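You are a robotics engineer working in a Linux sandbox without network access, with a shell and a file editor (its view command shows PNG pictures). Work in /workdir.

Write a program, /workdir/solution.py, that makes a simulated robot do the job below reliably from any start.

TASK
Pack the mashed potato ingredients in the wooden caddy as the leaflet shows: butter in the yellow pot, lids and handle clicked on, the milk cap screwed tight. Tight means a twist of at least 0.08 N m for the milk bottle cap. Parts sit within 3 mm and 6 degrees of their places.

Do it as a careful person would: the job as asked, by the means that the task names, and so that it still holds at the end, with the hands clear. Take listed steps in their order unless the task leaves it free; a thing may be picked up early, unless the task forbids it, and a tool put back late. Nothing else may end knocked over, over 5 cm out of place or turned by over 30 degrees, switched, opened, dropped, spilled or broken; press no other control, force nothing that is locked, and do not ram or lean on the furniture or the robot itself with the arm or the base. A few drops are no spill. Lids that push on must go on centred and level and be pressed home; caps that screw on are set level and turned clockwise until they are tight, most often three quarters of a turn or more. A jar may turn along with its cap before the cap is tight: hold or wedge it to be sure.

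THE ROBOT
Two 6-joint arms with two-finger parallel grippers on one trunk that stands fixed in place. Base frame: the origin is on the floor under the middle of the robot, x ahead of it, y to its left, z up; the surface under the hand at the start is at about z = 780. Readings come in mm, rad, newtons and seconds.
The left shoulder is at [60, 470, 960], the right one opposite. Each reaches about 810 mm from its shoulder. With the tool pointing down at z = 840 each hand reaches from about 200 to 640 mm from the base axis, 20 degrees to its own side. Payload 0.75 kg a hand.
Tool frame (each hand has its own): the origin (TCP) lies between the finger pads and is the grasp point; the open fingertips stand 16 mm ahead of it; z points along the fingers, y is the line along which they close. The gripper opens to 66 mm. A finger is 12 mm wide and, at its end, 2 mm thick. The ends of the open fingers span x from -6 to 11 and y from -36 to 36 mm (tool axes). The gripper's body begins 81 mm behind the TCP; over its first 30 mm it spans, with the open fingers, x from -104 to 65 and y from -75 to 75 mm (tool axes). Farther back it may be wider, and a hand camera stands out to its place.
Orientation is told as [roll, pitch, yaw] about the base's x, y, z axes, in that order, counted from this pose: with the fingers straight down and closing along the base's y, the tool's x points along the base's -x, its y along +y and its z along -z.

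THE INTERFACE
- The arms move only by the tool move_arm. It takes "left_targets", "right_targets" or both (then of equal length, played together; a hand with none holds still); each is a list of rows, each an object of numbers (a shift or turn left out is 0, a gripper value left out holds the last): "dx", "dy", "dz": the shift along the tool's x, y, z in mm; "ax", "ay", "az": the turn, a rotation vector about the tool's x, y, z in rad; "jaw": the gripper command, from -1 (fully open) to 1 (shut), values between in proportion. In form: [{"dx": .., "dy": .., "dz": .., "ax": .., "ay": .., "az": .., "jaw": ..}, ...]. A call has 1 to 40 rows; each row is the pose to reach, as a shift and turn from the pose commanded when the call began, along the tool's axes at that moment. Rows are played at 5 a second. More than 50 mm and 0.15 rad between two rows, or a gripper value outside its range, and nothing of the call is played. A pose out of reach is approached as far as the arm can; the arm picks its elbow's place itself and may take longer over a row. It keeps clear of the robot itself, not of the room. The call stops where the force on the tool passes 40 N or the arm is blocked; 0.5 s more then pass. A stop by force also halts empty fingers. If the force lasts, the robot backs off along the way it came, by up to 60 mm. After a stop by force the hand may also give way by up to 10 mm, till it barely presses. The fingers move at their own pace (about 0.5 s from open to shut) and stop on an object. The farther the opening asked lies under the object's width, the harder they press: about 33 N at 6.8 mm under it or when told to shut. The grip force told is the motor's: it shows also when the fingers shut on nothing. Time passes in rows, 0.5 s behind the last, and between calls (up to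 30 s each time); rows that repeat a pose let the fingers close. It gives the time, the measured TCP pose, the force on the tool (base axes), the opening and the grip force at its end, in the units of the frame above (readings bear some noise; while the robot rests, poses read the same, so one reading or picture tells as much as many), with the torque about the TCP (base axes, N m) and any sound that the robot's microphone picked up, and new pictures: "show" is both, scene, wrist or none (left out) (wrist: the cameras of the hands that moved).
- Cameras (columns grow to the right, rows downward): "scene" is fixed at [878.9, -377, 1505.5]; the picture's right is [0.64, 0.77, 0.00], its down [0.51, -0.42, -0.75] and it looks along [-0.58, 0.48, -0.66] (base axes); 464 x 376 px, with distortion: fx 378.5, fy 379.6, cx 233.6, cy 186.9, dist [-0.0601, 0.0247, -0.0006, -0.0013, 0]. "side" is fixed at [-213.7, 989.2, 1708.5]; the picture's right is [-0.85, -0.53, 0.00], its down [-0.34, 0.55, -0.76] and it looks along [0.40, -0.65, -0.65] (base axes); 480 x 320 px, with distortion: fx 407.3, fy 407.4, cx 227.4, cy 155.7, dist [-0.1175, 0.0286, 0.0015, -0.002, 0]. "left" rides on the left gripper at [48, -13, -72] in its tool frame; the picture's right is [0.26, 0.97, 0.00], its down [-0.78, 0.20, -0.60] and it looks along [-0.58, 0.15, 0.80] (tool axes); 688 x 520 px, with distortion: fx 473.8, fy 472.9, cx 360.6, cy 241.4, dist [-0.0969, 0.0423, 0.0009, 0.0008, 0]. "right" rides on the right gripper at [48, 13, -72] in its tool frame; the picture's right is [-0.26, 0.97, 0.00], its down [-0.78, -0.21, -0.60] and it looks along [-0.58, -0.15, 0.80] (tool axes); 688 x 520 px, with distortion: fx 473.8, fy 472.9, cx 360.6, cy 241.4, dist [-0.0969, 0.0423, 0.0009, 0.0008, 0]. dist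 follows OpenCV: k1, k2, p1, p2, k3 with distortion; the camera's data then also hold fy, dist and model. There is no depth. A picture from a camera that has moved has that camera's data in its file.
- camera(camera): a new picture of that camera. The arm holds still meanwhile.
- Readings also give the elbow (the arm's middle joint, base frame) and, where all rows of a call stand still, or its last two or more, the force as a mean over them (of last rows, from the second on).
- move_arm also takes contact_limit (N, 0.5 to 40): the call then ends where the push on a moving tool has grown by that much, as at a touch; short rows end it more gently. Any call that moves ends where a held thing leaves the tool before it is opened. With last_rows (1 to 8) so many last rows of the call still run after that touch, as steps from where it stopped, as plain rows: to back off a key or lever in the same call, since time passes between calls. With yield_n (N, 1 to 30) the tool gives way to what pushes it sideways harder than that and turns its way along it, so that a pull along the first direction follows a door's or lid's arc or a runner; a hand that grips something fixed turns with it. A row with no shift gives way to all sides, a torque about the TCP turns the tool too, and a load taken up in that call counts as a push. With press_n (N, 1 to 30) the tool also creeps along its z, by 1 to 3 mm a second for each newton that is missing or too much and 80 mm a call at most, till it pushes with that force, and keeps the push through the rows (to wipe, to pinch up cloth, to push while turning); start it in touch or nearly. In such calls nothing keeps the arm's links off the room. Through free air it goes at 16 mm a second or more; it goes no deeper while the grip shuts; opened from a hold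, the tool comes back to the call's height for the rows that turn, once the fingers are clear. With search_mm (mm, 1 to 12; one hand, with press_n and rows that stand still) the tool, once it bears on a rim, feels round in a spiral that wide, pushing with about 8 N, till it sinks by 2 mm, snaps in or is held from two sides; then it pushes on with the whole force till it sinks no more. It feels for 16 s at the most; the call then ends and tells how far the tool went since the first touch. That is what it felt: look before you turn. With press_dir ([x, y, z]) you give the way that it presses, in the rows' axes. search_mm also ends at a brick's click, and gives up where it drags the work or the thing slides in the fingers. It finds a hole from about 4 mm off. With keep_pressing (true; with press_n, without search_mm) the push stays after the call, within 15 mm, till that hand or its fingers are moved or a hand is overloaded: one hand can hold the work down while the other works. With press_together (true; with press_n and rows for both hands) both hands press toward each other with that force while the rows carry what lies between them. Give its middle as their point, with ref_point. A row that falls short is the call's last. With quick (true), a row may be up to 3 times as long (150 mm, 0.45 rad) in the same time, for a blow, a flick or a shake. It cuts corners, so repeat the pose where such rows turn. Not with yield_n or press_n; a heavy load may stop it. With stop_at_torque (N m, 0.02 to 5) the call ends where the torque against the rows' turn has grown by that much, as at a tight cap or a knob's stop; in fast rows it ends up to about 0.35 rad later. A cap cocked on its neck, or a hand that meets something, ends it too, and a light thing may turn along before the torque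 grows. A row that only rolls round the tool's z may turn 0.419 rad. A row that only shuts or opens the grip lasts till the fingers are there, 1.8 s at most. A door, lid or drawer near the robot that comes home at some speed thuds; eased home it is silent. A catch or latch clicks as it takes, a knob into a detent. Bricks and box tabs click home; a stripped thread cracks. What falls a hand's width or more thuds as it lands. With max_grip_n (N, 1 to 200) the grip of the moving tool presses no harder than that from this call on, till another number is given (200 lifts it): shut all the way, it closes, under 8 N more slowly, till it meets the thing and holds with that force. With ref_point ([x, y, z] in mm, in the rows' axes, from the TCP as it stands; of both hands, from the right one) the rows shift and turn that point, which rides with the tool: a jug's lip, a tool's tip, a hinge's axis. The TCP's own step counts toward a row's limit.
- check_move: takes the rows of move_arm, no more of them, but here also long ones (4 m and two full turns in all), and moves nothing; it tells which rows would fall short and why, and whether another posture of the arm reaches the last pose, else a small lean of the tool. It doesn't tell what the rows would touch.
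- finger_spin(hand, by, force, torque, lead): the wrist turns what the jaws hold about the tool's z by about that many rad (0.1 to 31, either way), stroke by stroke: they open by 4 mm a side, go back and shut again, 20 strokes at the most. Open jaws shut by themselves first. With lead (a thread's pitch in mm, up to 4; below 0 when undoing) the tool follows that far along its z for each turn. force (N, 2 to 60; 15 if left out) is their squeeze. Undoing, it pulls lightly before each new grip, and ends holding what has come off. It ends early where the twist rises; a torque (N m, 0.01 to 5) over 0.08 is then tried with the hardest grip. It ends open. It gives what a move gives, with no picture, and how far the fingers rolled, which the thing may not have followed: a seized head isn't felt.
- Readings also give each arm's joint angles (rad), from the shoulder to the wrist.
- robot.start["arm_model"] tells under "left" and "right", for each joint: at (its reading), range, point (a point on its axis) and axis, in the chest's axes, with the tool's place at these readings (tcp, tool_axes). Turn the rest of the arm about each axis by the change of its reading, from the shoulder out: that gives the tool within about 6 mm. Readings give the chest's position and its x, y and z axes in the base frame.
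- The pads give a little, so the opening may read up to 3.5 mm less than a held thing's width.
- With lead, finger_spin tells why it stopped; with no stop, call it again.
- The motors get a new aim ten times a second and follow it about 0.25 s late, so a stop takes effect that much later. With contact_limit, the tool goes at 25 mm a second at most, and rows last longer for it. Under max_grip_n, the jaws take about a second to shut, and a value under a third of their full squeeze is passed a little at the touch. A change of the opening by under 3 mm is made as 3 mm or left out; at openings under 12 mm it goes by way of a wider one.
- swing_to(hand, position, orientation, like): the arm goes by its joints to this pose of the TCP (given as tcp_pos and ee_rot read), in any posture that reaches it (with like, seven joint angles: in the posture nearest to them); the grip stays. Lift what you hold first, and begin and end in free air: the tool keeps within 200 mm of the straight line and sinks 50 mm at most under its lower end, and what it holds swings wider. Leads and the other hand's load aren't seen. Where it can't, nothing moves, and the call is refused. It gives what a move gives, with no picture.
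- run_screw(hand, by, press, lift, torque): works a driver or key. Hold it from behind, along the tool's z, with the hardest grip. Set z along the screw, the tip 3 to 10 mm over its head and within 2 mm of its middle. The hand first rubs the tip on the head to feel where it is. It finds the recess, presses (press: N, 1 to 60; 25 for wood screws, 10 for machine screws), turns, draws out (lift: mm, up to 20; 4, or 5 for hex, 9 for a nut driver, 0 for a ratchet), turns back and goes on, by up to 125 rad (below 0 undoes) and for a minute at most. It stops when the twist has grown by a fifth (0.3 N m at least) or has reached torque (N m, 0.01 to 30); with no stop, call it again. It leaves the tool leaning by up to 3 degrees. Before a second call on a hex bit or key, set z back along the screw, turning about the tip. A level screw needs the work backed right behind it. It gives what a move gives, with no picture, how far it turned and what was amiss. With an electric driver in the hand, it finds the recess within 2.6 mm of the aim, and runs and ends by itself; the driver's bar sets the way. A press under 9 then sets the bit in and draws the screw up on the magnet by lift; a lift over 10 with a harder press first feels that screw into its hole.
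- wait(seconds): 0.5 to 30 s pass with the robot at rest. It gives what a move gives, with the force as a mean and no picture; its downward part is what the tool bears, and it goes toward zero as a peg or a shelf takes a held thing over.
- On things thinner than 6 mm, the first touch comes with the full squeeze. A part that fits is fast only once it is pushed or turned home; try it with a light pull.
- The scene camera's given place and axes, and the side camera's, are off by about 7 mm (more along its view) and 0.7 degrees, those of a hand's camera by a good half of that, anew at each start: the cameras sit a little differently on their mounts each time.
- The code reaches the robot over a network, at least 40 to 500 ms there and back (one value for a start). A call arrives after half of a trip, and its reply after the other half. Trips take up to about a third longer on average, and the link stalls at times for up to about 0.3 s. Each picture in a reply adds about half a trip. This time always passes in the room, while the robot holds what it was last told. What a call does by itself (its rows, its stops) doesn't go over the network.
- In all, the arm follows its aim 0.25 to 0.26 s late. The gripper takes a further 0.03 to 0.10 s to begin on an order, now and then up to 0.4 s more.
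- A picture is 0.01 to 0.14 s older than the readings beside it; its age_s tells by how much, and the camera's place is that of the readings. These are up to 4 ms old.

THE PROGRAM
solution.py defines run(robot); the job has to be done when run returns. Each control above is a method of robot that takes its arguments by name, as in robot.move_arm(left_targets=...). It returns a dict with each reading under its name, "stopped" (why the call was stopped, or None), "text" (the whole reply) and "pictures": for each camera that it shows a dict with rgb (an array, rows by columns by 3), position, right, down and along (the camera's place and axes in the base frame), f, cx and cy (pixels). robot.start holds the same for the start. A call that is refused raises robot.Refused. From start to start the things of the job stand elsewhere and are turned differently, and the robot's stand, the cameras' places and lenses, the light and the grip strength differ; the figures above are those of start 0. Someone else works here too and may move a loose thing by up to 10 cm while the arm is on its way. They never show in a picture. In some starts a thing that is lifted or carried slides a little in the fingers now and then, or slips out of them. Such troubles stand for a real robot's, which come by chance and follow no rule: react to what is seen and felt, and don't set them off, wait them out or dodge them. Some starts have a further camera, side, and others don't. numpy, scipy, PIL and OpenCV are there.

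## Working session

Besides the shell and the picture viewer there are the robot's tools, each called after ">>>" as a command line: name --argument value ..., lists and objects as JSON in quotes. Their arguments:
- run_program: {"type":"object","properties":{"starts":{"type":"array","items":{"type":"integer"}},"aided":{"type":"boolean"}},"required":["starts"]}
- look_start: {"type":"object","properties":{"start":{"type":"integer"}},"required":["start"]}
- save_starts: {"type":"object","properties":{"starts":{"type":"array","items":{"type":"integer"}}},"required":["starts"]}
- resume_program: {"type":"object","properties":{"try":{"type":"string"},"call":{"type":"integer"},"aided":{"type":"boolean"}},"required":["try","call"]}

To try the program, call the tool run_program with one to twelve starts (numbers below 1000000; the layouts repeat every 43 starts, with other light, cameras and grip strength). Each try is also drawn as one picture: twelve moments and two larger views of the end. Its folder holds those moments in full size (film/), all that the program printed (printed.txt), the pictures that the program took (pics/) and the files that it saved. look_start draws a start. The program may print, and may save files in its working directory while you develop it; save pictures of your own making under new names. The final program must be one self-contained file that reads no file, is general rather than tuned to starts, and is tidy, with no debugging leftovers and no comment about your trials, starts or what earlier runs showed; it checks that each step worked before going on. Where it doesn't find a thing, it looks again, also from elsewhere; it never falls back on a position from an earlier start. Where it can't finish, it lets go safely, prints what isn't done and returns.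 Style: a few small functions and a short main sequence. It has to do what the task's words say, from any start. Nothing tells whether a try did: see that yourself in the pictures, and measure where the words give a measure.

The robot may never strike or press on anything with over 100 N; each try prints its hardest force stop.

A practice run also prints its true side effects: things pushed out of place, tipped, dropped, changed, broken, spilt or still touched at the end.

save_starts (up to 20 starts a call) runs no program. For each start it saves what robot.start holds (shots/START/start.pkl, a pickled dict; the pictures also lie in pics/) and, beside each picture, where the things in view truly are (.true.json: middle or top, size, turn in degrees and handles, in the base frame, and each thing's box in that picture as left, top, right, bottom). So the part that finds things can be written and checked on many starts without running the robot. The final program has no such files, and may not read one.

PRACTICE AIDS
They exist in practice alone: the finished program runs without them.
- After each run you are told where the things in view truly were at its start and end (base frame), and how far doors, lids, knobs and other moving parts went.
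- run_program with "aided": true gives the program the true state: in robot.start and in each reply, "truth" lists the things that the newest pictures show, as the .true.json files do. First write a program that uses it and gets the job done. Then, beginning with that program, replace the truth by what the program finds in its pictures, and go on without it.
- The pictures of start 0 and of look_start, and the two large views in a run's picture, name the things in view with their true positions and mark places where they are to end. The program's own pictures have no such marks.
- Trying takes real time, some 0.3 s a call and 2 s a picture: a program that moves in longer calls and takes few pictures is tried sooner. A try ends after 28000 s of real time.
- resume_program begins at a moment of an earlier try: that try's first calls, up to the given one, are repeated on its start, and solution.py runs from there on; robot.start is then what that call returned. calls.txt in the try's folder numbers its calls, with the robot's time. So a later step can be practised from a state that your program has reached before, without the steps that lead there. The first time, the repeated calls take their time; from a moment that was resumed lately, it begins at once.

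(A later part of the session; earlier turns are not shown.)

>>> run_program --starts '[9,3,20,18,13,0,25,16]' --aided true

```text
start 9: the program did not end by itself; ended at 3329 s after 1212 calls; force stops 0; side effects: none; picture: runs/040_start9/film.png
truly, at the start (base frame, mm): long divider middle [660.0, -230.0, 811.0], turned -90.0 degrees; short divider middle [615.0, -230.0, 811.0], turned -90.0 degrees; short divider middle [570.0, -230.0, 811.0], turned -90.0 degrees; garlic pot middle [453.0, 425.0, 820.0], turned -90.0 degrees; celery leaves pot middle [453.0, 340.0, 820.0], turned -90.0 degrees; cream cheese pot middle [453.0, 255.0, 820.0], turned -90.0 degrees; butter pot middle [521.0, 430.0, 820.0], turned -77.0 degrees; butter cube middle [543.0, 340.0, 804.0], turned -78.0 degrees; small milk bottle middle [463.0, -145.0, 837.0], turned -90.0 degrees; salt shaker middle [580.0, -399.0, 811.0], turned 92.0 degrees; pepper shaker middle [429.0, -414.0, 811.0], turned -175.0 degrees; purple pot lid middle [633.0, 340.0, 798.0], turned -90.0 degrees; green pot lid middle [543.0, 255.0, 798.0], turned -90.0 degrees; blue pot lid middle [606.0, 475.0, 797.0], turned 127.0 degrees; yellow pot lid middle [633.0, 255.0, 798.0], turned -90.0 degrees; milk bottle cap middle [448.0, -215.0, 799.0], turned -90.0 degrees
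truly, at the end (base frame, mm): long divider middle [460.0, 91.0, 817.0], turned -76.0 degrees; short divider middle [470.0, 54.0, 817.0], turned -166.0 degrees; short divider middle [452.0, 127.0, 817.0], turned 14.0 degrees; garlic pot middle [402.0, 161.0, 826.0], turned -133.0 degrees; celery leaves pot middle [427.0, 78.0, 826.0], turned -105.0 degrees; cream cheese pot middle [480.0, 180.0, 826.0], turned -88.0 degrees; butter pot middle [499.0, 100.0, 826.0], turned -139.0 degrees; butter cube middle [495.0, 103.0, 826.0], turned -122.0 degrees; small milk bottle middle [511.0, 32.0, 843.0], turned -139.0 degrees; salt shaker middle [439.0, 26.0, 829.0], turned -170.0 degrees; pepper shaker middle [447.0, -7.0, 829.0], turned 175.0 degrees; purple pot lid middle [402.0, 161.0, 853.0], turned -115.0 degrees; green pot lid middle [427.0, 78.0, 853.0], turned -101.0 degrees; blue pot lid middle [480.0, 180.0, 853.0], turned 31.0 degrees; yellow pot lid middle [499.0, 100.0, 853.0], turned -88.0 degrees; milk bottle cap middle [511.0, 32.0, 885.0], turned -67.0 degrees
7 n23 [-94.7 -268.6 -0.1 0.4 0.0 15.4]
    seek yellow lid 0.00 False
    seek yellow lid 0.10 [106.6 392.8 -0.1 0.0]
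    seek yellow lid 0.14 [133.5 -245.7 -0.1 0.1]
Trying again: the yellow lid is not to be seen
    track caddy q0.15 n569 [4.4 -0.4 0.5 0.4 0.0 -0.8]
    track caddy q0.18 n506 [8.8 11.4 -1.1 0.4 0.0 0.1]
    track caddy q0.70 n37 [-98.4 -267.0 -0.1 0.4 0.0 15.1]
    seek yellow lid 0.00 False
wall 5402 waited 4826 cpu 385 MB 308 calls 1212
Traceback (most recent call last):
  File "solution.py", line 1981, in run
    real_run(robot)
    ~~~~~~~~^^^^^^^
  File "solution.py", line 1822, in run
    pack(bench, part)
    ~~~~^^^^^^^^^^^^^
  File "solution.py", line 1979, in pack
    real_pack(bench, part)
    ~~~~~~~~~^^^^^^^^^^^^^
  File "solution.py", line 1785, in pack
    deliver(bench, part)
    ~~~~~~~^^^^^^^^^^^^^
  File "solution.py", line 1710, in deliver
    find_again(bench, part)
    ~~~~~~~~~~^^^^^^^^^^^^^
  File "solution.py", line 1244, in find_again
    if seek(bench, part, survey(bench, arm, SURVEY), (-120 * arm.side, 600 * arm.side), 0.42):
                         ~~~~~~^^^^^^^^^^^^^^^^^^^^
  File "solution.py", line 1205, in survey
    aim(bench, arm, (x, arm.side * y, 0), distance, heading, 1.15 if distance > 250 else 0.95)
    ~~~^^^^^^^^^^^^^^^^^^^^^^^^^^^^^^^^^^^^^^^^^^^^^^^^^^^^^^^^^^^^^^^^^^^^^^^^^^^^^^^^^^^^^^^
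  File "solution.py", line 1138, in aim
    return travel(bench, arm, q)
  File "solution.py", line 1113, in travel
    arm.follow(way)
    ~~~~~~~~~~^^^^^
  File "solution.py", line 802, in follow
    self.play(path[k:k + 24], gap)
    ~~~~~~~~~^^^^^^^^^^^^^^^^^^^^^
  File "solution.py", line 797, in play
    self.drive(aims + [aims[-1], aims[-1], path[-1]], gap)
    ~~~~~~~~~~^^^^^^^^^^^^^^^^^^^^^^^^^^^^^^^^^^^^^^^^^^^^
  File "solution.py", line 788, in drive
    reply = self.call([dict(zip(("dx", "dy", "dz", "ax", "ay", "az"), twist), **jaw(gap)) for twist in twists])
  File "solution.py", line 683, in call
    reply = self.robot.move_arm(**{self.hand + "_targets": rows}, **options)
  File "solution.py", line 1841, in call
    if time.time()-s.t0>s.limit: raise KeyboardInterrupt('wall limit')
                                 ^^^^^^^^^^^^^^^^^^^^^^^^^^^^^^^^^^^^^
KeyboardInterrupt: wall limit

start 3: the program did not end by itself; ended at 3095 s after 1189 calls; force stops 0; side effects: caddy handle is still touched; picture: runs/040_start3/film.png
truly, at the start (base frame, mm): long divider middle [660.0, -330.0, 811.0], turned -90.0 degrees; short divider middle [615.0, -330.0, 811.0], turned -90.0 degrees; short divider middle [570.0, -330.0, 811.0], turned -90.0 degrees; garlic pot middle [453.0, 325.0, 820.0], turned -90.0 degrees; celery leaves pot middle [453.0, 240.0, 820.0], turned -90.0 degrees; cream cheese pot middle [453.0, 155.0, 820.0], turned -90.0 degrees; butter pot middle [543.0, 325.0, 820.0], turned -90.0 degrees; butter cube middle [543.0, 240.0, 804.0], turned -78.0 degrees; small milk bottle middle [463.0, -245.0, 837.0], turned -90.0 degrees; salt shaker middle [573.0, -522.0, 794.0], turned 178.0 degrees; pepper shaker middle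 [518.0, -527.0, 811.0], turned 108.0 degrees; purple pot lid middle [633.0, 240.0, 798.0], turned -90.0 degrees; green pot lid middle [543.0, 155.0, 798.0], turned -90.0 degrees; blue pot lid middle [633.0, 325.0, 798.0], turned -90.0 degrees; yellow pot lid middle [633.0, 155.0, 798.0], turned -90.0 degrees; milk bottle cap middle [448.0, -315.0, 799.0], turned -90.0 degrees
truly, at the end (base frame, mm): long divider middle [513.0, -44.0, 817.0], turned -89.0 degrees; short divider middle [514.0, -81.0, 817.0], turned -179.0 degrees; short divider middle [512.0, -7.0, 817.0], turned -179.0 degrees; garlic pot middle [476.0, 28.0, 826.0], turned -102.0 degrees; celery leaves pot middle [477.0, -45.0, 826.0], turned -153.0 degrees; cream cheese pot middle [549.0, 30.0, 826.0], turned 27.0 degrees; butter pot middle [551.0, -45.0, 826.0], turned -59.0 degrees; butter cube middle [550.0, -46.0, 826.0], turned -60.0 degrees; small milk bottle middle [553.0, -116.0, 843.0], turned -154.0 degrees; salt shaker middle [478.0, -102.0, 829.0], turned -167.0 degrees; pepper shaker middle [479.0, -137.0, 829.0], turned -20.0 degrees; purple pot lid middle [476.0, 28.0, 853.0], turned -114.0 degrees; green pot lid middle [477.0, -45.0, 853.0], turned -70.0 degrees; blue pot lid middle [549.0, 30.0, 853.0], turned -116.0 degrees; yellow pot lid middle [551.0, -45.0, 853.0], turned -91.0 degrees; milk bottle cap middle [553.0, -116.0, 885.0], turned -2.0 degrees
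4 [0.0 0.2 0.3 -0.1 -0.0 0.1]
    track caddy q0.79 n320 [1.7 0.2 -0.4 -0.2 -0.0 0.2]
    held handle q0.44 n449 [-0.8 0.4 0.5 0.1 0.7 0.1]
    held handle q0.49 n454 [4.1 0.9 1.7 -1.4 -1.7 -1.9]
    held handle q0.42 n455 [7.3 -3.9 -0.4 0.3 -2.1 0.3]
wall 5415 waited 4858 cpu 391 MB 309 calls 1189
Traceback (most recent call last):
  File "solution.py", line 1981, in run
    real_run(robot)
    ~~~~~~~~^^^^^^^
  File "solution.py", line 1822, in run
    pack(bench, part)
    ~~~~^^^^^^^^^^^^^
  File "solution.py", line 1979, in pack
    real_pack(bench, part)
    ~~~~~~~~~^^^^^^^^^^^^^
  File "solution.py", line 1785, in pack
    deliver(bench, part)
    ~~~~~~~^^^^^^^^^^^^^
  File "solution.py", line 1718, in deliver
    FITS[part.kind](bench, arm, part)
    ~~~~~~~~~~~~~~~^^^^^^^^^^^^^^^^^^
  File "solution.py", line 1612, in fit_handle
    slot_in(bench, arm, part, handle_move, 7)
    ~~~~~~~^^^^^^^^^^^^^^^^^^^^^^^^^^^^^^^^^^
  File "solution.py", line 1564, in slot_in
    if not watch(bench, arm, list(observe(bench, arm.other, part, headings))):
                             ~~~~^^^^^^^^^^^^^^^^^^^^^^^^^^^^^^^^^^^^^^^^^^^
  File "solution.py", line 1546, in observe
    aim(bench, eye, sights.mean(0) - 25 * Z, 245 + 0.55 * part.height, heading, 0.8, sights)
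    ~~~^^^^^^^^^^^^^^^^^^^^^^^^^^^^^^^^^^^^^^^^^^^^^^^^^^^^^^^^^^^^^^^^^^^^^^^^^^^^^^^^^^^^^
  File "solution.py", line 1138, in aim
    return travel(bench, arm, q)
  File "solution.py", line 1113, in travel
    arm.follow(way)
    ~~~~~~~~~~^^^^^
  File "solution.py", line 802, in follow
    self.play(path[k:k + 24], gap)
    ~~~~~~~~~^^^^^^^^^^^^^^^^^^^^^
  File "solution.py", line 797, in play
    self.drive(aims + [aims[-1], aims[-1], path[-1]], gap)
    ~~~~~~~~~~^^^^^^^^^^^^^^^^^^^^^^^^^^^^^^^^^^^^^^^^^^^^
  File "solution.py", line 788, in drive
    reply = self.call([dict(zip(("dx", "dy", "dz", "ax", "ay", "az"), twist), **jaw(gap)) for twist in twists])
  File "solution.py", line 683, in call
    reply = self.robot.move_arm(**{self.hand + "_targets": rows}, **options)
  File "solution.py", line 1841, in call
    if time.time()-s.t0>s.limit: raise KeyboardInterrupt('wall limit')
                                 ^^^^^^^^^^^^^^^^^^^^^^^^^^^^^^^^^^^^^
KeyboardInterrupt: wall limit

start 20: the program ran to its end; ended at 1996 s after 778 calls; force stops 0; side effects: none; picture: runs/040_start20/film.png
truly, at the start (base frame, mm): long divider middle [510.0, -230.0, 811.0], turned -90.0 degrees; short divider middle [465.0, -230.0, 811.0], turned -90.0 degrees; short divider middle [420.0, -230.0, 811.0], turned -90.0 degrees; garlic pot middle [316.0, 518.0, 805.0], turned 180.0 degrees; celery leaves pot middle [303.0, 340.0, 820.0], turned -90.0 degrees; cream cheese pot middle [303.0, 255.0, 820.0], turned -90.0 degrees; butter pot middle [393.0, 425.0, 820.0], turned -90.0 degrees; butter cube middle [538.0, 209.0, 804.0], turned 88.0 degrees; small milk bottle middle [313.0, -145.0, 837.0], turned -90.0 degrees; salt shaker middle [262.0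, -401.0, 811.0], turned -152.0 degrees; pepper shaker middle [325.0, -396.0, 811.0], turned 152.0 degrees; purple pot lid middle [483.0, 340.0, 798.0], turned -90.0 degrees; green pot lid middle [393.0, 255.0, 798.0], turned -90.0 degrees; blue pot lid middle [486.0, 465.0, 798.0], turned -26.0 degrees; yellow pot lid middle [483.0, 255.0, 798.0], turned -90.0 degrees; milk bottle cap middle [412.0, -119.0, 799.0], turned -82.0 degrees
truly, at the end (base frame, mm): long divider middle [361.0, 54.0, 817.0], turned -87.0 degrees; short divider middle [364.0, 17.0, 817.0], turned -177.0 degrees; short divider middle [360.0, 90.0, 817.0], turned -178.0 degrees; garlic pot middle [322.0, 125.0, 826.0], turned -173.0 degrees; celery leaves pot middle [325.0, 51.0, 826.0], turned -52.0 degrees; cream cheese pot middle [395.0, 129.0, 826.0], turned -86.0 degrees; butter pot middle [399.0, 55.0, 826.0], turned -138.0 degrees; butter cube middle [397.0, 56.0, 826.0], turned 118.0 degrees; small milk bottle middle [402.0, -18.0, 843.0], turned 20.0 degrees; salt shaker middle [328.0, -5.0, 829.0], turned -76.0 degrees; pepper shaker middle [330.0, -39.0, 829.0], turned -141.0 degrees; purple pot lid middle [322.0, 125.0, 853.0], turned -129.0 degrees; green pot lid middle [325.0, 51.0, 853.0], turned -83.0 degrees; blue pot lid middle [395.0, 129.0, 853.0], turned -82.0 degrees; yellow pot lid middle [399.0, 55.0, 853.0], turned -144.0 degrees; milk bottle cap middle [402.0, -18.0, 885.0], turned -147.0 degrees
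ck caddy q0.75 n399 [-0.3 -0.4 1.2 0.0 0.1 0.2]
    held handle q0.70 n558 [5.0 -3.1 -0.4 -0.3 -0.9 0.2]
   ends [-3.7 -3.3 35.3] [-3.7 -5.8 36. ]
    track caddy q0.75 n404 [0.4 -0.1 0.2 -0.0 0.0 -0.1]
    track caddy q0.78 n446 [-0.8 0.1 -1.2 -0.0 -0.0 -0.0]
    held handle q0.69 n519 [0.0 1.3 -0.7 0.7 -0.2 0.2]
    held handle q0.59 n518 [5.0 2.3 -1.0 1.2 -1.8 1.4]
    held handle q0.49 n498 [-14.8 -6.1 2.8 -1.5 5.2 -1.5]
   ends [-0.   0.8 16.5] [ 0.3 -0.1 29.7]
    track caddy q0.68 n468 [0.3 1.1 -0.8 0.2 -0.1 0.0]
    track caddy q0.76 n393 [0.3 -0.8 2.1 -0.1 0.1 -0.0]
    held handle q0.67 n477 [0.7 -1.1 1.2 -0.6 -0.2 -0.0]
    held handle q0.56 n476 [0.2 -1.3 -3.2 -0.8 0.2 -0.1]
    held handle q0.47 n481 [-7.4 4.0 2.6 0.6 2.7 -0.2]
   ends [-0.2 -0.7  9.8] [-0.2 -0.9 10.7]
    track caddy q0.77 n375 [-0.3 0.2 -0.8 0.1 0.1 0.1]
    track caddy q0.80 n460 [0.4 0.6 -0.8 -0.1 -0.1 -0.2]
    held handle q0.67 n469 [-1.5 1.3 -1.8 0.0 0.7 -0.0]
    held handle q0.67 n469 [-1.5 1.3 -1.8 0.0 0.7 -0.0]
    held handle q0.48 n467 [-2.3 -2.4 -5.9 -2.2 1.2 0.0]
   ends [0.2 0.5 1.4] [0.2 0.5 1.7]
    press 8 
    press 14 
    press 19 snap
    track caddy q0.57 n304 [-1.4 -1.6 0.0 0.2 -0.2 0.2]
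    spot yellow lid q0.70 n78 [0.6 0.2 0.1 -0.0 0.0 -0.0]
    off yellow lid [-0.3 0.2 1.8]
    TRUE yellow lid [38.0 -1.0 54.0 67.0] tilt 0
    track caddy q0.69 n554 [0.8 0.4 -0.4 -0.2 -0.0 -0.0]
    spot green lid q0.78 n77 [-0.2 0.1 0.8 0.1 -0.0 0.0]
    off green lid [-0.4 -0.0 3.0]
    TRUE green lid [-36.1 -1.1 54.0 67.0] tilt 0
    track caddy q0.64 n250 [-0.3 -1.1 -0.2 0.2 0.4 -0.1]
    spot blue lid q0.60 n76 [1.6 -0.6 -0.0 -0.0 -0.0 -0.0]
    off blue lid [-0.2 -0.5 1.2]
    TRUE blue lid [37.9 73.1 54.0 67.0] tilt 0
    track caddy q0.67 n554 [0.3 1.2 -0.1 -0.1 -0.2 0.0]
    spot purple lid q0.71 n77 [-0.3 0.1 0.7 0.0 -0.0 0.0]
    off purple lid [-0.1 0.5 4.5]
    TRUE purple lid [-35.2 72.9 54.0 67.0] tilt 0
    track caddy q0.68 n382 [-0.5 -0.1 0.8 -0.3 0.1 -0.2]
    spot milk cap q0.78 n54 [0.1 0.1 -0.2 -0.0 -0.0 -0.0]
    off milk cap [0.2 0.7 -0.5]
    TRUE milk cap [37.2 -74.0 86.0 101.0] tilt 0
    track caddy q0.68 n484 [-0.3 0.3 -1.0 0.2 0.1 0.4]
    spot salt top q0.86 n78 [-0.2 -0.1 0.3 0.0 -0.1 0.0]
    off salt top [-0.3 -0.8 1.2]
    track caddy q0.67 n445 [-0.2 -0.1 0.8 0.1 -0.0 0.1]
    spot pepper top q0.76 n78 [-0.4 -0.1 0.4 0.0 -0.0 0.0]
    off pepper top [0.0 0.2 0.7]
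The caddy is packed.
wall 3598 waited 3190 cpu 240 MB 307 calls 778

start 18: the program ran to its end; ended at 2264 s after 893 calls; force stops 0; side effects: none; picture: runs/040_start18/film.png
truly, at the start (base frame, mm): long divider middle [610.0, -230.0, 811.0], turned -90.0 degrees; short divider middle [565.0, -230.0, 811.0], turned -90.0 degrees; short divider middle [520.0, -230.0, 811.0], turned -90.0 degrees; garlic pot middle [387.0, 466.0, 820.0], turned 35.0 degrees; celery leaves pot middle [403.0, 340.0, 820.0], turned -90.0 degrees; cream cheese pot middle [403.0, 255.0, 820.0], turned -90.0 degrees; butter pot middle [479.0, 463.0, 820.0], turned -124.0 degrees; butter cube middle [493.0, 340.0, 804.0], turned -78.0 degrees; small milk bottle middle [413.0, -145.0, 837.0], turned -90.0 degrees; salt shaker middle [357.0, -9.0, 823.0], turned -103.0 degrees; pepper shaker middle [368.0, -421.0, 794.0], turned -179.0 degrees; purple pot lid middle [583.0, 340.0, 798.0], turned -90.0 degrees; green pot lid middle [493.0, 255.0, 798.0], turned -90.0 degrees; blue pot lid middle [572.0, 453.0, 798.0], turned 160.0 degrees; yellow pot lid middle [583.0, 255.0, 798.0], turned -90.0 degrees; milk bottle cap middle [398.0, -215.0, 799.0], turned -90.0 degrees
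truly, at the end (base frame, mm): long divider middle [471.0, 52.0, 817.0], turned -90.0 degrees; short divider middle [472.0, 15.0, 817.0], turned -180.0 degrees; short divider middle [471.0, 88.0, 817.0], turned 0.0 degrees; garlic pot middle [435.0, 124.0, 826.0], turned -9.0 degrees; celery leaves pot middle [434.0, 51.0, 826.0], turned -110.0 degrees; cream cheese pot middle [508.0, 126.0, 826.0], turned -115.0 degrees; butter pot middle [510.0, 50.0, 826.0], turned -141.0 degrees; butter cube middle [509.0, 53.0, 826.0], turned -143.0 degrees; small milk bottle middle [510.0, -22.0, 843.0], turned -174.0 degrees; salt shaker middle [436.0, -5.0, 829.0], turned -124.0 degrees; pepper shaker middle [436.0, -40.0, 829.0], turned -161.0 degrees; purple pot lid middle [435.0, 124.0, 853.0], turned -124.0 degrees; green pot lid middle [434.0, 51.0, 853.0], turned -141.0 degrees; blue pot lid middle [508.0, 126.0, 853.0], turned 127.0 degrees; yellow pot lid middle [510.0, 50.0, 853.0], turned -120.0 degrees; milk bottle cap middle [510.0, -22.0, 886.0], turned -11.0 degrees
    spot handle q0.80 n160 [-2.0 4.1 0.8 -0.3 -0.0 -0.1]
    grip [0.5 0.2 0.4 -0.1 0.2 -0.4] F [1.1 -0.8 0.3] gap 18.6 
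    track caddy q0.79 n477 [0.1 0.0 -0.3 0.0 0.2 -0.1]
    track caddy q0.82 n350 [0.8 -0.2 0.3 0.0 0.1 -0.3]
    held handle q0.60 n522 [-1.7 -9.3 1.9 -2.5 0.6 -1.7]
    held handle q0.52 n527 [1.2 -1.4 -0.1 -2.0 0.4 -1.1]
    held handle q0.61 n523 [4.2 -6.6 -0.7 -0.7 -0.1 0.4]
   ends [-11.8  -0.3  42.5] [-11.4   4.3  56.2]
    track caddy q0.72 n319 [-0.3 -0.5 -0.5 0.0 -0.1 0.3]
    track caddy q0.76 n459 [-0.8 -0.3 0.5 -0.1 -0.1 0.1]
    held handle q0.73 n512 [-0.7 -2.4 -1.4 0.4 0.9 1.7]
   ends [-0.1  0.4 15.3] [ 0.2 -5.5 27.1]
    track caddy q0.71 n377 [0.3 1.3 0.4 0.3 0.0 0.1]
    track caddy q0.75 n421 [-0.0 -0.9 -0.6 -0.2 -0.0 -0.1]
    held handle q0.76 n503 [0.8 -1.1 -0.5 -0.6 -0.1 -0.1]
   ends [-0.7  0.1 11.8] [-0.6 -0.1 14.5]
    track caddy q0.73 n277 [0.5 0.6 0.8 0.2 0.0 0.1]
    track caddy q0.79 n420 [-0.2 -0.4 -1.1 -0.2 0.0 -0.2]
    held handle q0.73 n435 [-0.6 1.7 -0.7 0.4 0.5 -0.2]
   ends [ 0.  -0.7  2.3] [ 0.  -0.1  1.3]
    press 8 
    press 14 
    press 19 
    press 20 
    press 26 snap
    track caddy q0.73 n296 [0.5 -1.3 -0.7 -0.0 -0.2 0.1]
    spot yellow lid q0.60 n79 [-1.4 -0.2 0.1 -0.1 -0.1 0.0]
    off yellow lid [-1.5 -0.9 2.6]
    TRUE yellow lid [39.0 -2.0 54.0 67.0] tilt 0
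    track caddy q0.75 n300 [-0.0 0.1 -0.0 0.1 0.0 0.0]
    spot green lid q0.92 n30 [0.5 -0.3 -0.5 0.0 -0.0 -0.0]
    off green lid [-0.9 0.0 2.6]
    TRUE green lid [-37.0 -1.0 54.0 67.0] tilt 0
    track caddy q0.63 n372 [-0.1 -0.2 1.1 0.2 0.2 0.1]
    spot blue lid q0.62 n64 [0.4 0.4 1.3 -0.1 -0.1 0.0]
    off blue lid [-0.6 0.5 1.5]
    TRUE blue lid [37.0 74.0 54.0 67.0] tilt 0
    track caddy q0.66 n538 [-0.4 1.1 -0.9 -0.1 0.2 -0.1]
    spot purple lid q0.74 n77 [-0.1 0.3 0.8 0.1 -0.1 0.0]
    off purple lid [-0.2 0.1 3.9]
    TRUE purple lid [-36.0 72.0 54.0 67.0] tilt 0
    track caddy q0.69 n465 [-0.5 -0.7 0.9 -0.3 -0.3 0.1]
    spot milk cap q0.90 n49 [-0.1 -0.2 0.3 0.0 -0.0 0.0]
    off milk cap [0.8 -0.6 0.1]
    TRUE milk cap [39.0 -74.0 86.0 101.0] tilt 0
    track caddy q0.69 n477 [0.7 1.9 -1.4 0.4 0.0 0.1]
    spot salt top q0.86 n78 [-0.1 0.0 0.2 -0.0 -0.1 0.0]
    off salt top [0.7 -0.4 1.0]
    track caddy q0.70 n435 [-0.6 -1.0 1.5 -0.2 -0.1 -0.0]
    spot pepper top q0.81 n78 [-0.0 -0.0 0.1 -0.0 -0.0 0.0]
    off pepper top [0.9 -0.4 0.4]
The caddy is packed.
wall 3969 waited 3544 cpu 252 MB 307 calls 893

start 13: the program ran to its end; ended at 2830 s after 993 calls; force stops 1, the hardest at 41 N; side effects: none; picture: runs/040_start13/film.png
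truly, at the start (base frame, mm): long divider middle [660.0, -380.0, 811.0], turned -90.0 degrees; short divider middle [615.0, -380.0, 811.0], turned -90.0 degrees; short divider middle [570.0, -380.0, 811.0], turned -90.0 degrees; garlic pot middle [469.0, 300.0, 820.0], turned 13.0 degrees; celery leaves pot middle [453.0, 190.0, 820.0], turned -90.0 degrees; cream cheese pot middle [453.0, 105.0, 820.0], turned -90.0 degrees; butter pot middle [559.0, 275.0, 820.0], turned -164.0 degrees; butter cube middle [543.0, 190.0, 804.0], turned -78.0 degrees; small milk bottle middle [463.0, -295.0, 837.0], turned -90.0 degrees; salt shaker middle [508.0, -420.0, 823.0], turned -90.0 degrees; pepper shaker middle [530.0, -562.0, 811.0], turned -125.0 degrees; purple pot lid middle [633.0, 190.0, 798.0], turned -90.0 degrees; green pot lid middle [543.0, 105.0, 798.0], turned -90.0 degrees; blue pot lid middle [633.0, 275.0, 798.0], turned -90.0 degrees; yellow pot lid middle [633.0, 105.0, 798.0], turned -90.0 degrees; milk bottle cap middle [465.0, -549.0, 787.0], turned -131.0 degrees
truly, at the end (base frame, mm): long divider middle [514.0, -102.0, 817.0], turned -87.0 degrees; short divider middle [516.0, -139.0, 817.0], turned -177.0 degrees; short divider middle [512.0, -65.0, 817.0], turned -177.0 degrees; garlic pot middle [474.0, -30.0, 826.0], turned 37.0 degrees; celery leaves pot middle [488.0, -114.0, 826.0], turned -166.0 degrees; cream cheese pot middle [544.0, -26.0, 826.0], turned -42.0 degrees; butter pot middle [551.0, -98.0, 826.0], turned -103.0 degrees; butter cube middle [555.0, -95.0, 826.0], turned -149.0 degrees; small milk bottle middle [463.0, -295.0, 837.0], turned -90.0 degrees; salt shaker middle [508.0, -420.0, 823.0], turned -90.0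 degrees; pepper shaker middle [530.0, -562.0, 811.0], turned -125.0 degrees; purple pot lid middle [633.0, 190.0, 798.0], turned -90.0 degrees; green pot lid middle [488.0, -114.0, 854.0], turned -53.0 degrees; blue pot lid middle [633.0, 275.0, 798.0], turned -90.0 degrees; yellow pot lid middle [551.0, -98.0, 853.0], turned -70.0 degrees; milk bottle cap middle [465.0, -549.0, 787.0], turned -131.0 degrees
0.3]
    seek green lid 0.17 [2.9 -46.6 5.9 0.1]
Trying again: the green lid is not to be seen
    track caddy q0.72 n634 [-0.4 0.0 -0.3 0.0 0.1 0.0]
    seek green lid 0.19 [-25.4 -52.0 6.0 0.1]
    seek green lid 0.38 [53.3 -67.3 5.9 0.1]
    seek green lid 0.16 [-1.0 36.7 5.8 0.2]
Trying again: the green lid is not to be seen
    track caddy q0.71 n647 [0.2 -0.4 0.4 -0.1 -0.1 -0.0]
    seek green lid 0.19 [-25.8 -51.8 6.0 0.1]
    seek green lid 0.37 [55.2 -66.7 6.9 0.2]
    seek green lid 0.18 [2.1 -47.8 6.2 0.2]
Trying again: the green lid is not to be seen
    track caddy q0.73 n636 [0.1 0.6 -0.4 0.1 0.0 -0.0]
    seek green lid 0.17 [-25.3 -51.8 6.0 0.1]
    seek green lid 0.32 [54.4 -76.0 6.2 0.1]
    seek green lid 0.17 [-0.5 36.7 6.0 0.1]
Trying again: the green lid is not to be seen
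    track caddy q0.73 n648 [0.3 -0.2 0.2 -0.0 -0.0 -0.0]
    seek green lid 0.19 [2.0 -41.9 6.4 0.2]
    seek green lid 0.37 [53.2 -66.1 6.9 0.4]
    seek green lid 0.16 [3.0 -45.7 6.0 0.1]
Trying again: the green lid is not to be seen
    track caddy q0.72 n642 [-0.3 -0.1 -0.1 -0.0 0.0 -0.0]
    seek green lid 0.18 [-25.5 -52.1 6.0 0.1]
    seek green lid 0.36 [54.4 -66.5 6.6 0.1]
    seek green lid 0.15 [0.2 -43.7 6.1 0.1]
Trying again: the green lid is not to be seen
    track caddy q0.72 n643 [0.1 0.3 -0.0 0.0 0.0 0.0]
    seek green lid 0.19 [-26.0 -51.5 6.2 0.1]
    seek green lid 0.38 [54.8 -67.8 6.4 0.1]
    seek green lid 0.21 [-10.8 32.1 5.6 0.3]
Trying again: the green lid is not to be seen
    track caddy q0.72 n644 [0.2 -0.1 0.5 -0.1 -0.1 0.1]
    seek green lid 0.19 [1.0 -41.4 5.7 0.2]
    seek green lid 0.32 [-12.2 -98.7 7.1 0.1]
    seek green lid 0.16 [1.9 -44.5 5.9 0.2]
Trying again: the green lid is not to be seen
    track caddy q0.72 n643 [-0.2 -0.0 -0.6 0.1 0.1 -0.1]
    seek green lid 0.19 [-25.6 -52.0 6.2 0.2]
    seek green lid 0.33 [-41.4 -105.8 5.9 0.1]
    seek green lid 0.16 [0.2 -43.4 6.5 0.1]
Trying again: the green lid is not to be seen
    track caddy q0.72 n641 [0.1 -0.0 0.2 -0.0 0.0 0.1]
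    seek green lid 0.15 [0.4 -40.1 6.4 0.4]
    seek green lid 0.35 [55.6 -66.9 6.2 0.3]
    seek green lid 0.17 [0.5 -44.5 6.6 0.2]
Trying again: the green lid is not to be seen
    track caddy q0.72 n644 [-0.1 0.3 -0.0 0.0 -0.0 -0.0]
Given up: the green lid does not come to sit in its place. Not packed: green lid, blue lid, purple lid, milk bottle, milk cap, salt, pepper, salt top, pepper top, handle
wall 3598 waited 3206 cpu 235 MB 308 calls 993

start 0: the program ran to its end; ended at 2304 s after 896 calls; force stops 0; side effects: none; picture: runs/040_start0/film.png
truly, at the start (base frame, mm): long divider middle [460.0, -180.0, 811.0], turned -90.0 degrees; short divider middle [415.0, -180.0, 811.0], turned -90.0 degrees; short divider middle [370.0, -180.0, 811.0], turned -90.0 degrees; garlic pot middle [262.0, 501.0, 820.0], turned 151.0 degrees; celery leaves pot middle [253.0, 390.0, 820.0], turned -90.0 degrees; cream cheese pot middle [253.0, 305.0, 820.0], turned -90.0 degrees; butter pot middle [342.0, 464.0, 820.0], turned 167.0 degrees; butter cube middle [343.0, 390.0, 804.0], turned -78.0 degrees; small milk bottle middle [263.0, -95.0, 837.0], turned -90.0 degrees; salt shaker middle [308.0, -220.0, 823.0], turned -90.0 degrees; pepper shaker middle [361.0, -343.0, 811.0], turned -156.0 degrees; purple pot lid middle [433.0, 390.0, 798.0], turned -90.0 degrees; green pot lid middle [343.0, 305.0, 798.0], turned -90.0 degrees; blue pot lid middle [433.0, 475.0, 798.0], turned -90.0 degrees; yellow pot lid middle [433.0, 305.0, 798.0], turned -90.0 degrees; milk bottle cap middle [259.0, -335.0, 794.0], turned -33.0 degrees
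truly, at the end (base frame, mm): long divider middle [313.0, 102.0, 817.0], turned -89.0 degrees; short divider middle [314.0, 65.0, 817.0], turned -179.0 degrees; short divider middle [313.0, 139.0, 817.0], turned 1.0 degrees; garlic pot middle [276.0, 175.0, 826.0], turned 96.0 degrees; celery leaves pot middle [277.0, 100.0, 826.0], turned -109.0 degrees; cream cheese pot middle [350.0, 176.0, 826.0], turned -112.0 degrees; butter pot middle [351.0, 102.0, 826.0], turned 110.0 degrees; butter cube middle [350.0, 100.0, 826.0], turned -180.0 degrees; small milk bottle middle [351.0, 28.0, 843.0], turned 110.0 degrees; salt shaker middle [278.0, 45.0, 829.0], turned -126.0 degrees; pepper shaker middle [278.0, 11.0, 829.0], turned -167.0 degrees; purple pot lid middle [276.0, 175.0, 853.0], turned -121.0 degrees; green pot lid middle [277.0, 100.0, 853.0], turned -143.0 degrees; blue pot lid middle [350.0, 176.0, 853.0], turned 172.0 degrees; yellow pot lid middle [351.0, 102.0, 853.0], turned -143.0 degrees; milk bottle cap middle [351.0, 28.0, 885.0], turned 157.0 degrees
   held handle q0.65 n542 [-0.8 -5.5 -2.9 -0.9 0.6 -1.2]
    held handle q0.71 n545 [3.2 -5.4 -3.0 -0.6 -0.6 0.1]
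   ends [-5.  -5.6 38.6] [-5.  -6.2 40.5]
    track caddy q0.78 n442 [0.1 0.2 -0.0 -0.1 -0.0 -0.0]
    track caddy q0.69 n485 [-0.6 0.9 0.2 0.3 -0.2 -0.0]
    held handle q0.67 n495 [-2.1 -0.1 1.1 0.4 0.1 -0.2]
    held handle q0.67 n496 [-2.2 -0.1 1.1 0.4 0.1 -0.2]
    held handle q0.49 n477 [-1.9 -4.9 -6.0 -3.2 0.2 -0.3]
   ends [-0.5  0.6 16. ] [-0.1  2.4 30.2]
    track caddy q0.75 n475 [0.6 -0.0 -0.2 -0.0 -0.1 -0.1]
    track caddy q0.75 n444 [-0.3 -0.7 0.3 -0.2 0.2 0.2]
    held handle q0.67 n485 [-0.6 -5.4 -0.5 -2.3 0.8 -0.1]
    held handle q0.55 n478 [0.1 -9.6 1.0 -4.0 0.3 -0.3]
    held handle q0.50 n473 [-0.4 -16.9 3.0 -5.2 0.3 -0.3]
   ends [-0.8  1.2  4.6] [-0.8  0.5 10.1]
    track caddy q0.77 n441 [-0.1 -0.1 -0.0 -0.0 -0.0 -0.1]
    track caddy q0.72 n483 [0.4 1.0 0.1 0.3 -0.3 -0.1]
    held handle q0.68 n469 [-1.0 2.0 -0.4 1.0 0.4 0.0]
    held handle q0.68 n468 [-0.6 2.0 -0.3 0.9 0.1 -0.1]
    held handle q0.45 n448 [-2.8 -3.4 -6.8 -2.5 0.7 0.2]
   ends [0.1 1.1 2.1] [0.2 0.1 0.4]
    press 8 
    press 14 snap
    track caddy q0.58 n334 [0.3 -1.2 0.2 -0.1 0.3 -0.0]
    spot yellow lid q0.85 n72 [-0.3 -0.8 0.5 -0.0 -0.0 0.0]
    off yellow lid [-0.2 -0.7 2.6]
    TRUE yellow lid [38.0 -0.7 54.0 67.0] tilt 0
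    track caddy q0.73 n548 [-0.6 -0.3 -0.5 0.1 -0.3 0.2]
    spot green lid q0.81 n77 [-0.2 0.1 0.5 -0.0 -0.1 0.0]
    off green lid [-0.9 0.1 3.6]
    TRUE green lid [-36.0 -1.4 54.0 67.0] tilt 0
    track caddy q0.71 n238 [-0.2 0.2 1.3 0.1 0.4 0.1]
    spot blue lid q0.74 n76 [-0.0 -0.2 0.6 -0.0 -0.1 0.0]
    off blue lid [-0.1 0.4 2.6]
    TRUE blue lid [38.3 73.3 54.0 67.0] tilt 0
    track caddy q0.70 n545 [-0.1 -0.2 -1.4 -0.2 -0.1 -0.1]
    spot purple lid q0.73 n78 [-0.0 0.2 0.9 0.0 -0.0 0.0]
    off purple lid [-0.7 0.5 4.6]
    TRUE purple lid [-35.7 73.6 54.0 67.0] tilt 0
    track caddy q0.70 n412 [-0.6 -0.2 2.1 -0.1 0.1 0.1]
    spot milk cap q0.86 n58 [0.1 0.2 -0.3 0.0 -0.0 0.0]
    off milk cap [0.2 0.1 -1.2]
    TRUE milk cap [36.7 -74.7 86.0 101.0] tilt 0
    track caddy q0.71 n515 [0.4 0.8 -2.4 0.1 0.0 0.1]
    spot salt top q0.87 n78 [-0.2 -0.1 0.4 0.0 -0.1 0.0]
    off salt top [0.5 -0.2 1.3]
    track caddy q0.70 n497 [0.1 -0.2 0.3 -0.0 -0.1 -0.0]
    spot pepper top q0.76 n78 [-0.2 -0.2 0.5 0.0 -0.1 0.0]
    off pepper top [0.5 0.0 0.8]
The caddy is packed.
wall 3848 waited 3422 cpu 288 MB 308 calls 896

start 25: the program ran to its end; ended at 2586 s after 892 calls; force stops 0; side effects: caddy cheese broken; picture: runs/040_start25/film.png
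truly, at the start (base frame, mm): long divider middle [610.0, -230.0, 811.0], turned -90.0 degrees; short divider middle [565.0, -230.0, 811.0], turned -90.0 degrees; short divider middle [520.0, -230.0, 811.0], turned -90.0 degrees; garlic pot middle [380.0, 439.0, 820.0], turned -11.0 degrees; celery leaves pot middle [403.0, 340.0, 820.0], turned -90.0 degrees; cream cheese pot middle [403.0, 255.0, 820.0], turned -90.0 degrees; butter pot middle [481.0, 452.0, 820.0], turned -123.0 degrees; butter cube middle [493.0, 340.0, 804.0], turned -78.0 degrees; small milk bottle middle [413.0, -145.0, 837.0], turned -90.0 degrees; salt shaker middle [458.0, -270.0, 823.0], turned -90.0 degrees; pepper shaker middle [358.0, -422.0, 794.0], turned -3.0 degrees; purple pot lid middle [583.0, 340.0, 798.0], turned -90.0 degrees; green pot lid middle [493.0, 255.0, 798.0], turned -90.0 degrees; blue pot lid middle [572.0, 446.0, 798.0], turned -33.0 degrees; yellow pot lid middle [583.0, 255.0, 798.0], turned -90.0 degrees; milk bottle cap middle [398.0, -215.0, 799.0], turned -90.0 degrees
truly, at the end (base frame, mm): long divider middle [460.0, 51.0, 817.0], turned -88.0 degrees; short divider middle [462.0, 14.0, 817.0], turned -178.0 degrees; short divider middle [460.0, 87.0, 817.0], turned 2.0 degrees; garlic pot middle [423.0, 123.0, 826.0], turned -56.0 degrees; celery leaves pot middle [424.0, 49.0, 826.0], turned -110.0 degrees; cream cheese pot middle [495.0, 126.0, 826.0], turned -72.0 degrees; butter pot middle [498.0, 51.0, 826.0], turned 173.0 degrees; butter cube middle [497.0, 53.0, 826.0], turned -134.0 degrees; small milk bottle middle [500.0, -24.0, 843.0], turned 165.0 degrees; salt shaker middle [427.0, -8.0, 829.0], turned -66.0 degrees; pepper shaker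 middle [428.0, -42.0, 829.0], turned -178.0 degrees; purple pot lid middle [423.0, 123.0, 853.0], turned -170.0 degrees; green pot lid middle [424.0, 49.0, 853.0], turned -121.0 degrees; blue pot lid middle [495.0, 126.0, 853.0], turned -63.0 degrees; yellow pot lid middle [498.0, 51.0, 853.0], turned -123.0 degrees; milk bottle cap middle [500.0, -24.0, 885.0], turned 56.0 degrees
-0.2 0.5]
    spot yellow lid q0.64 n79 [-1.5 0.3 0.1 -0.2 -0.1 0.0]
    off yellow lid [-2.3 0.4 2.5]
    TRUE yellow lid [38.0 -1.3 54.0 67.0] tilt 0
Trying again: the yellow lid is not where it was, or out of reach
    track caddy q0.71 n562 [-0.1 0.4 0.1 0.1 0.3 -0.2]
    track caddy q0.76 n319 [-0.4 -0.3 -0.2 -0.1 -0.2 0.1]
    spot yellow lid q0.71 n79 [0.9 -0.5 -0.3 0.0 0.0 0.0]
    off yellow lid [-1.4 -0.1 2.3]
    TRUE yellow lid [38.0 -1.3 54.0 67.0] tilt 0
    track caddy q0.74 n554 [0.5 0.3 0.1 0.2 -0.0 0.0]
    spot green lid q0.81 n76 [-0.1 0.3 0.8 0.0 -0.1 0.0]
    off green lid [-0.6 0.8 3.6]
    TRUE green lid [-36.0 -0.7 54.0 67.0] tilt 0
    track caddy q0.76 n245 [0.1 -0.4 0.4 -0.2 0.3 -0.2]
    spot blue lid q0.77 n64 [-0.4 0.5 0.8 -0.0 -0.1 0.0]
    off blue lid [-1.3 1.3 3.4]
    TRUE blue lid [38.6 73.7 54.0 67.0] tilt 0
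    track caddy q0.72 n197 [1.4 0.6 0.5 -0.1 -0.1 0.1]
    spot blue lid q0.90 n69 [1.5 -1.4 -1.7 0.0 -0.1 -0.0]
    grip [2.6 -0.6 -2.8 0.0 -0.0 -0.1] F [-1.8 1.5 0.0] gap 55.4 
    at 2 [-0.5 0.1 -0.3 0.1 0.0 0.0] F [-3.1 2.2 -0.7] gap 55.4 
    track caddy q0.70 n191 [-0.1 0.0 -0.1 -0.0 0.0 -0.1]
    spot blue lid q0.86 n71 [-0.5 0.1 1.0 -0.0 0.0 0.0]
    off blue lid [-1.0 0.2 0.7]
    TRUE blue lid [37.6 73.7 54.0 67.0] tilt 0
    track caddy q0.71 n190 [-0.2 0.1 0.0 0.0 0.0 0.0]
    spot purple lid q0.70 n45 [3.6 -0.5 -0.2 -0.0 0.0 -0.0]
    off purple lid [2.6 -0.6 2.8]
    TRUE purple lid [-35.5 72.3 54.0 67.0] tilt 0
    track caddy q0.74 n183 [0.4 -0.6 -0.1 0.2 -0.1 0.3]
    spot purple lid q0.67 n77 [-4.5 0.1 -0.5 -0.1 -0.1 0.0]
    grip [-0.7 1.0 -0.5 0.1 0.3 -0.1] F [-0.8 0.0 1.3] gap 55.4 
    at 2 [0.6 -0.5 2.7 -0.2 -0.2 -0.0] F [1.4 -1.9 -0.9] gap 55.4 
    track caddy q0.73 n164 [-0.1 -0.2 -0.3 -0.0 -0.1 -0.0]
    spot purple lid q0.69 n72 [-0.4 0.7 -0.2 -0.0 -0.1 0.0]
    off purple lid [0.2 0.3 2.5]
    TRUE purple lid [-34.5 73.2 54.0 67.0] tilt 0
    track caddy q0.61 n490 [-0.6 1.0 0.7 0.1 0.0 -0.5]
    spot milk cap q0.84 n59 [-0.7 -0.3 0.4 0.0 -0.1 0.0]
    off milk cap [-0.9 -1.5 0.1]
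    TRUE milk cap [37.4 -76.4 86.0 101.0] tilt 0
    track caddy q0.71 n457 [-1.0 0.3 -0.3 -0.1 -0.1 0.3]
    spot salt top q0.81 n78 [-0.0 -0.1 0.2 0.0 -0.1 0.0]
    off salt top [0.6 -0.8 1.2]
    track caddy q0.69 n428 [-0.4 -0.4 1.1 0.0 0.1 0.0]
    spot pepper top q0.76 n78 [-0.5 -0.1 0.2 -0.0 -0.0 0.0]
    off pepper top [-0.0 -0.1 1.0]
The caddy is packed.
wall 4429 waited 4026 cpu 229 MB 301 calls 892

start 16: the program ran to its end; ended at 2088 s after 701 calls; force stops 0; side effects: caddy cheese broken; picture: runs/040_start16/film.png
truly, at the start (base frame, mm): long divider middle [610.0, -330.0, 811.0], turned -90.0 degrees; short divider middle [565.0, -330.0, 811.0], turned -90.0 degrees; short divider middle [520.0, -330.0, 811.0], turned -90.0 degrees; garlic pot middle [390.0, 388.0, 815.0], turned 34.0 degrees; celery leaves pot middle [403.0, 240.0, 820.0], turned -90.0 degrees; cream cheese pot middle [403.0, 155.0, 820.0], turned -90.0 degrees; butter pot middle [493.0, 325.0, 820.0], turned -90.0 degrees; butter cube middle [493.0, 240.0, 804.0], turned -78.0 degrees; small milk bottle middle [413.0, -245.0, 837.0], turned -90.0 degrees; salt shaker middle [476.0, -222.0, 823.0], turned -86.0 degrees; pepper shaker middle [359.0, -490.0, 811.0], turned 8.0 degrees; purple pot lid middle [583.0, 240.0, 798.0], turned -90.0 degrees; green pot lid middle [493.0, 155.0, 798.0], turned -90.0 degrees; blue pot lid middle [582.0, 375.0, 797.0], turned -75.0 degrees; yellow pot lid middle [583.0, 155.0, 798.0], turned -90.0 degrees; milk bottle cap middle [398.0, -315.0, 799.0], turned -90.0 degrees
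truly, at the end (base frame, mm): long divider middle [464.0, -47.0, 817.0], turned -89.0 degrees; short divider middle [465.0, -84.0, 817.0], turned -179.0 degrees; short divider middle [463.0, -10.0, 817.0], turned -178.0 degrees; garlic pot middle [426.0, 25.0, 826.0], turned -68.0 degrees; celery leaves pot middle [427.0, -48.0, 826.0], turned -148.0 degrees; cream cheese pot middle [501.0, 27.0, 826.0], turned -82.0 degrees; butter pot middle [502.0, -47.0, 826.0], turned -59.0 degrees; butter cube middle [500.0, -50.0, 826.0], turned -74.0 degrees; small milk bottle middle [503.0, -122.0, 843.0], turned 44.0 degrees; salt shaker middle [429.0, -105.0, 829.0], turned -33.0 degrees; pepper shaker middle [430.0, -140.0, 829.0], turned 88.0 degrees; purple pot lid middle [426.0, 25.0, 853.0], turned -116.0 degrees; green pot lid middle [427.0, -48.0, 853.0], turned -112.0 degrees; blue pot lid middle [501.0, 27.0, 853.0], turned -180.0 degrees; yellow pot lid middle [502.0, -47.0, 853.0], turned -66.0 degrees; milk bottle cap middle [503.0, -122.0, 885.0], turned -130.0 degrees
 6.8 -0.9 0.5 -1.3 -0.1]
    held handle q0.47 n522 [1.6 3.4 -0.9 0.6 0.2 2.5]
    held handle q0.44 n502 [-12.7 5.8 -1.0 0.4 3.2 2.7]
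   ends [-6.9  4.9 41.2] [-6.9  6.5 43.3]
    track caddy q0.69 n476 [-0.2 -0.1 0.1 0.0 0.2 -0.2]
    track caddy q0.71 n472 [-0.1 0.2 0.3 0.0 -0.1 0.1]
    held handle q0.66 n538 [-2.6 2.5 -0.7 0.3 1.1 0.8]
    held handle q0.67 n534 [-2.9 2.7 -0.6 0.3 1.3 0.8]
    held handle q0.66 n536 [-3.1 2.9 -0.6 0.5 1.4 0.8]
   ends [-0.8 -0.3 12.1] [-0.3 -3.7 27.3]
    track caddy q0.75 n403 [0.1 -0.4 -0.5 -0.0 0.0 -0.0]
    track caddy q0.75 n356 [0.1 0.6 -0.0 -0.0 0.2 0.0]
    held handle q0.66 n475 [-1.1 2.8 0.7 1.1 0.2 0.2]
    held handle q0.66 n475 [-1.2 2.8 0.6 1.1 0.2 0.2]
    held handle q0.51 n478 [-3.3 -3.7 0.2 2.1 1.4 1.5]
   ends [-0.7 -0.8 12.5] [-0.7 -0.2 14.8]
    track caddy q0.75 n328 [0.1 -0.5 -0.2 -0.1 -0.1 -0.0]
    track caddy q0.75 n431 [-0.7 0.2 0.2 0.2 -0.0 -0.1]
    held handle q0.69 n449 [-2.3 -0.5 0.1 -0.0 1.0 -0.1]
    held handle q0.68 n448 [-2.5 -0.3 -0.0 0.1 1.1 -0.1]
    held handle q0.52 n447 [-0.0 0.8 -0.3 -0.4 0.3 -1.2]
   ends [-0.2 -0.2  2.9] [-0.2 -0.3  1.9]
    press 8 snap
    track caddy q0.76 n332 [0.2 -0.4 0.4 -0.3 -0.1 -0.0]
    spot yellow lid q0.67 n79 [-1.9 0.6 0.2 -0.0 -0.2 0.0]
    off yellow lid [-1.7 -0.2 2.4]
    TRUE yellow lid [38.0 -0.7 54.0 67.0] tilt 0
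    track caddy q0.76 n332 [0.3 -0.2 0.0 -0.0 0.0 -0.0]
    spot green lid q0.94 n32 [0.9 -0.5 0.1 -0.0 -0.0 -0.0]
    off green lid [-0.5 0.3 1.9]
    TRUE green lid [-37.0 -0.4 54.0 67.0] tilt 0
    track caddy q0.74 n405 [-0.1 0.3 -0.1 0.2 0.0 0.0]
    spot blue lid q0.60 n67 [-0.4 0.2 0.2 -0.0 -0.1 0.0]
    off blue lid [-0.2 0.9 3.1]
    TRUE blue lid [38.3 73.3 54.0 67.0] tilt 0
    track caddy q0.71 n536 [0.2 -0.7 -0.4 0.0 0.2 -0.1]
    spot purple lid q0.61 n78 [-0.2 0.5 1.1 -0.0 -0.0 0.0]
    off purple lid [-1.3 0.9 4.0]
    TRUE purple lid [-36.7 72.7 54.0 67.0] tilt 0
    track caddy q0.61 n364 [-0.1 1.5 1.1 -0.2 -0.0 0.0]
    spot milk cap q0.81 n58 [-0.2 0.2 -0.1 0.1 -0.1 0.0]
    off milk cap [0.4 -0.9 -0.4]
    TRUE milk cap [37.7 -75.7 86.0 101.0] tilt 0
    track caddy q0.69 n466 [-0.0 -0.2 -0.8 -0.1 0.0 0.3]
    spot salt top q0.77 n78 [-0.1 -0.1 0.2 0.0 -0.1 0.0]
    off salt top [0.1 -0.0 1.2]
    track caddy q0.63 n434 [0.0 0.1 0.4 0.1 0.0 -0.1]
    spot pepper top q0.64 n78 [-0.1 -0.1 0.3 -0.0 -0.1 0.0]
    off pepper top [0.4 -0.8 1.2]
The caddy is packed.
wall 3338 waited 3034 cpu 150 MB 309 calls 701
```

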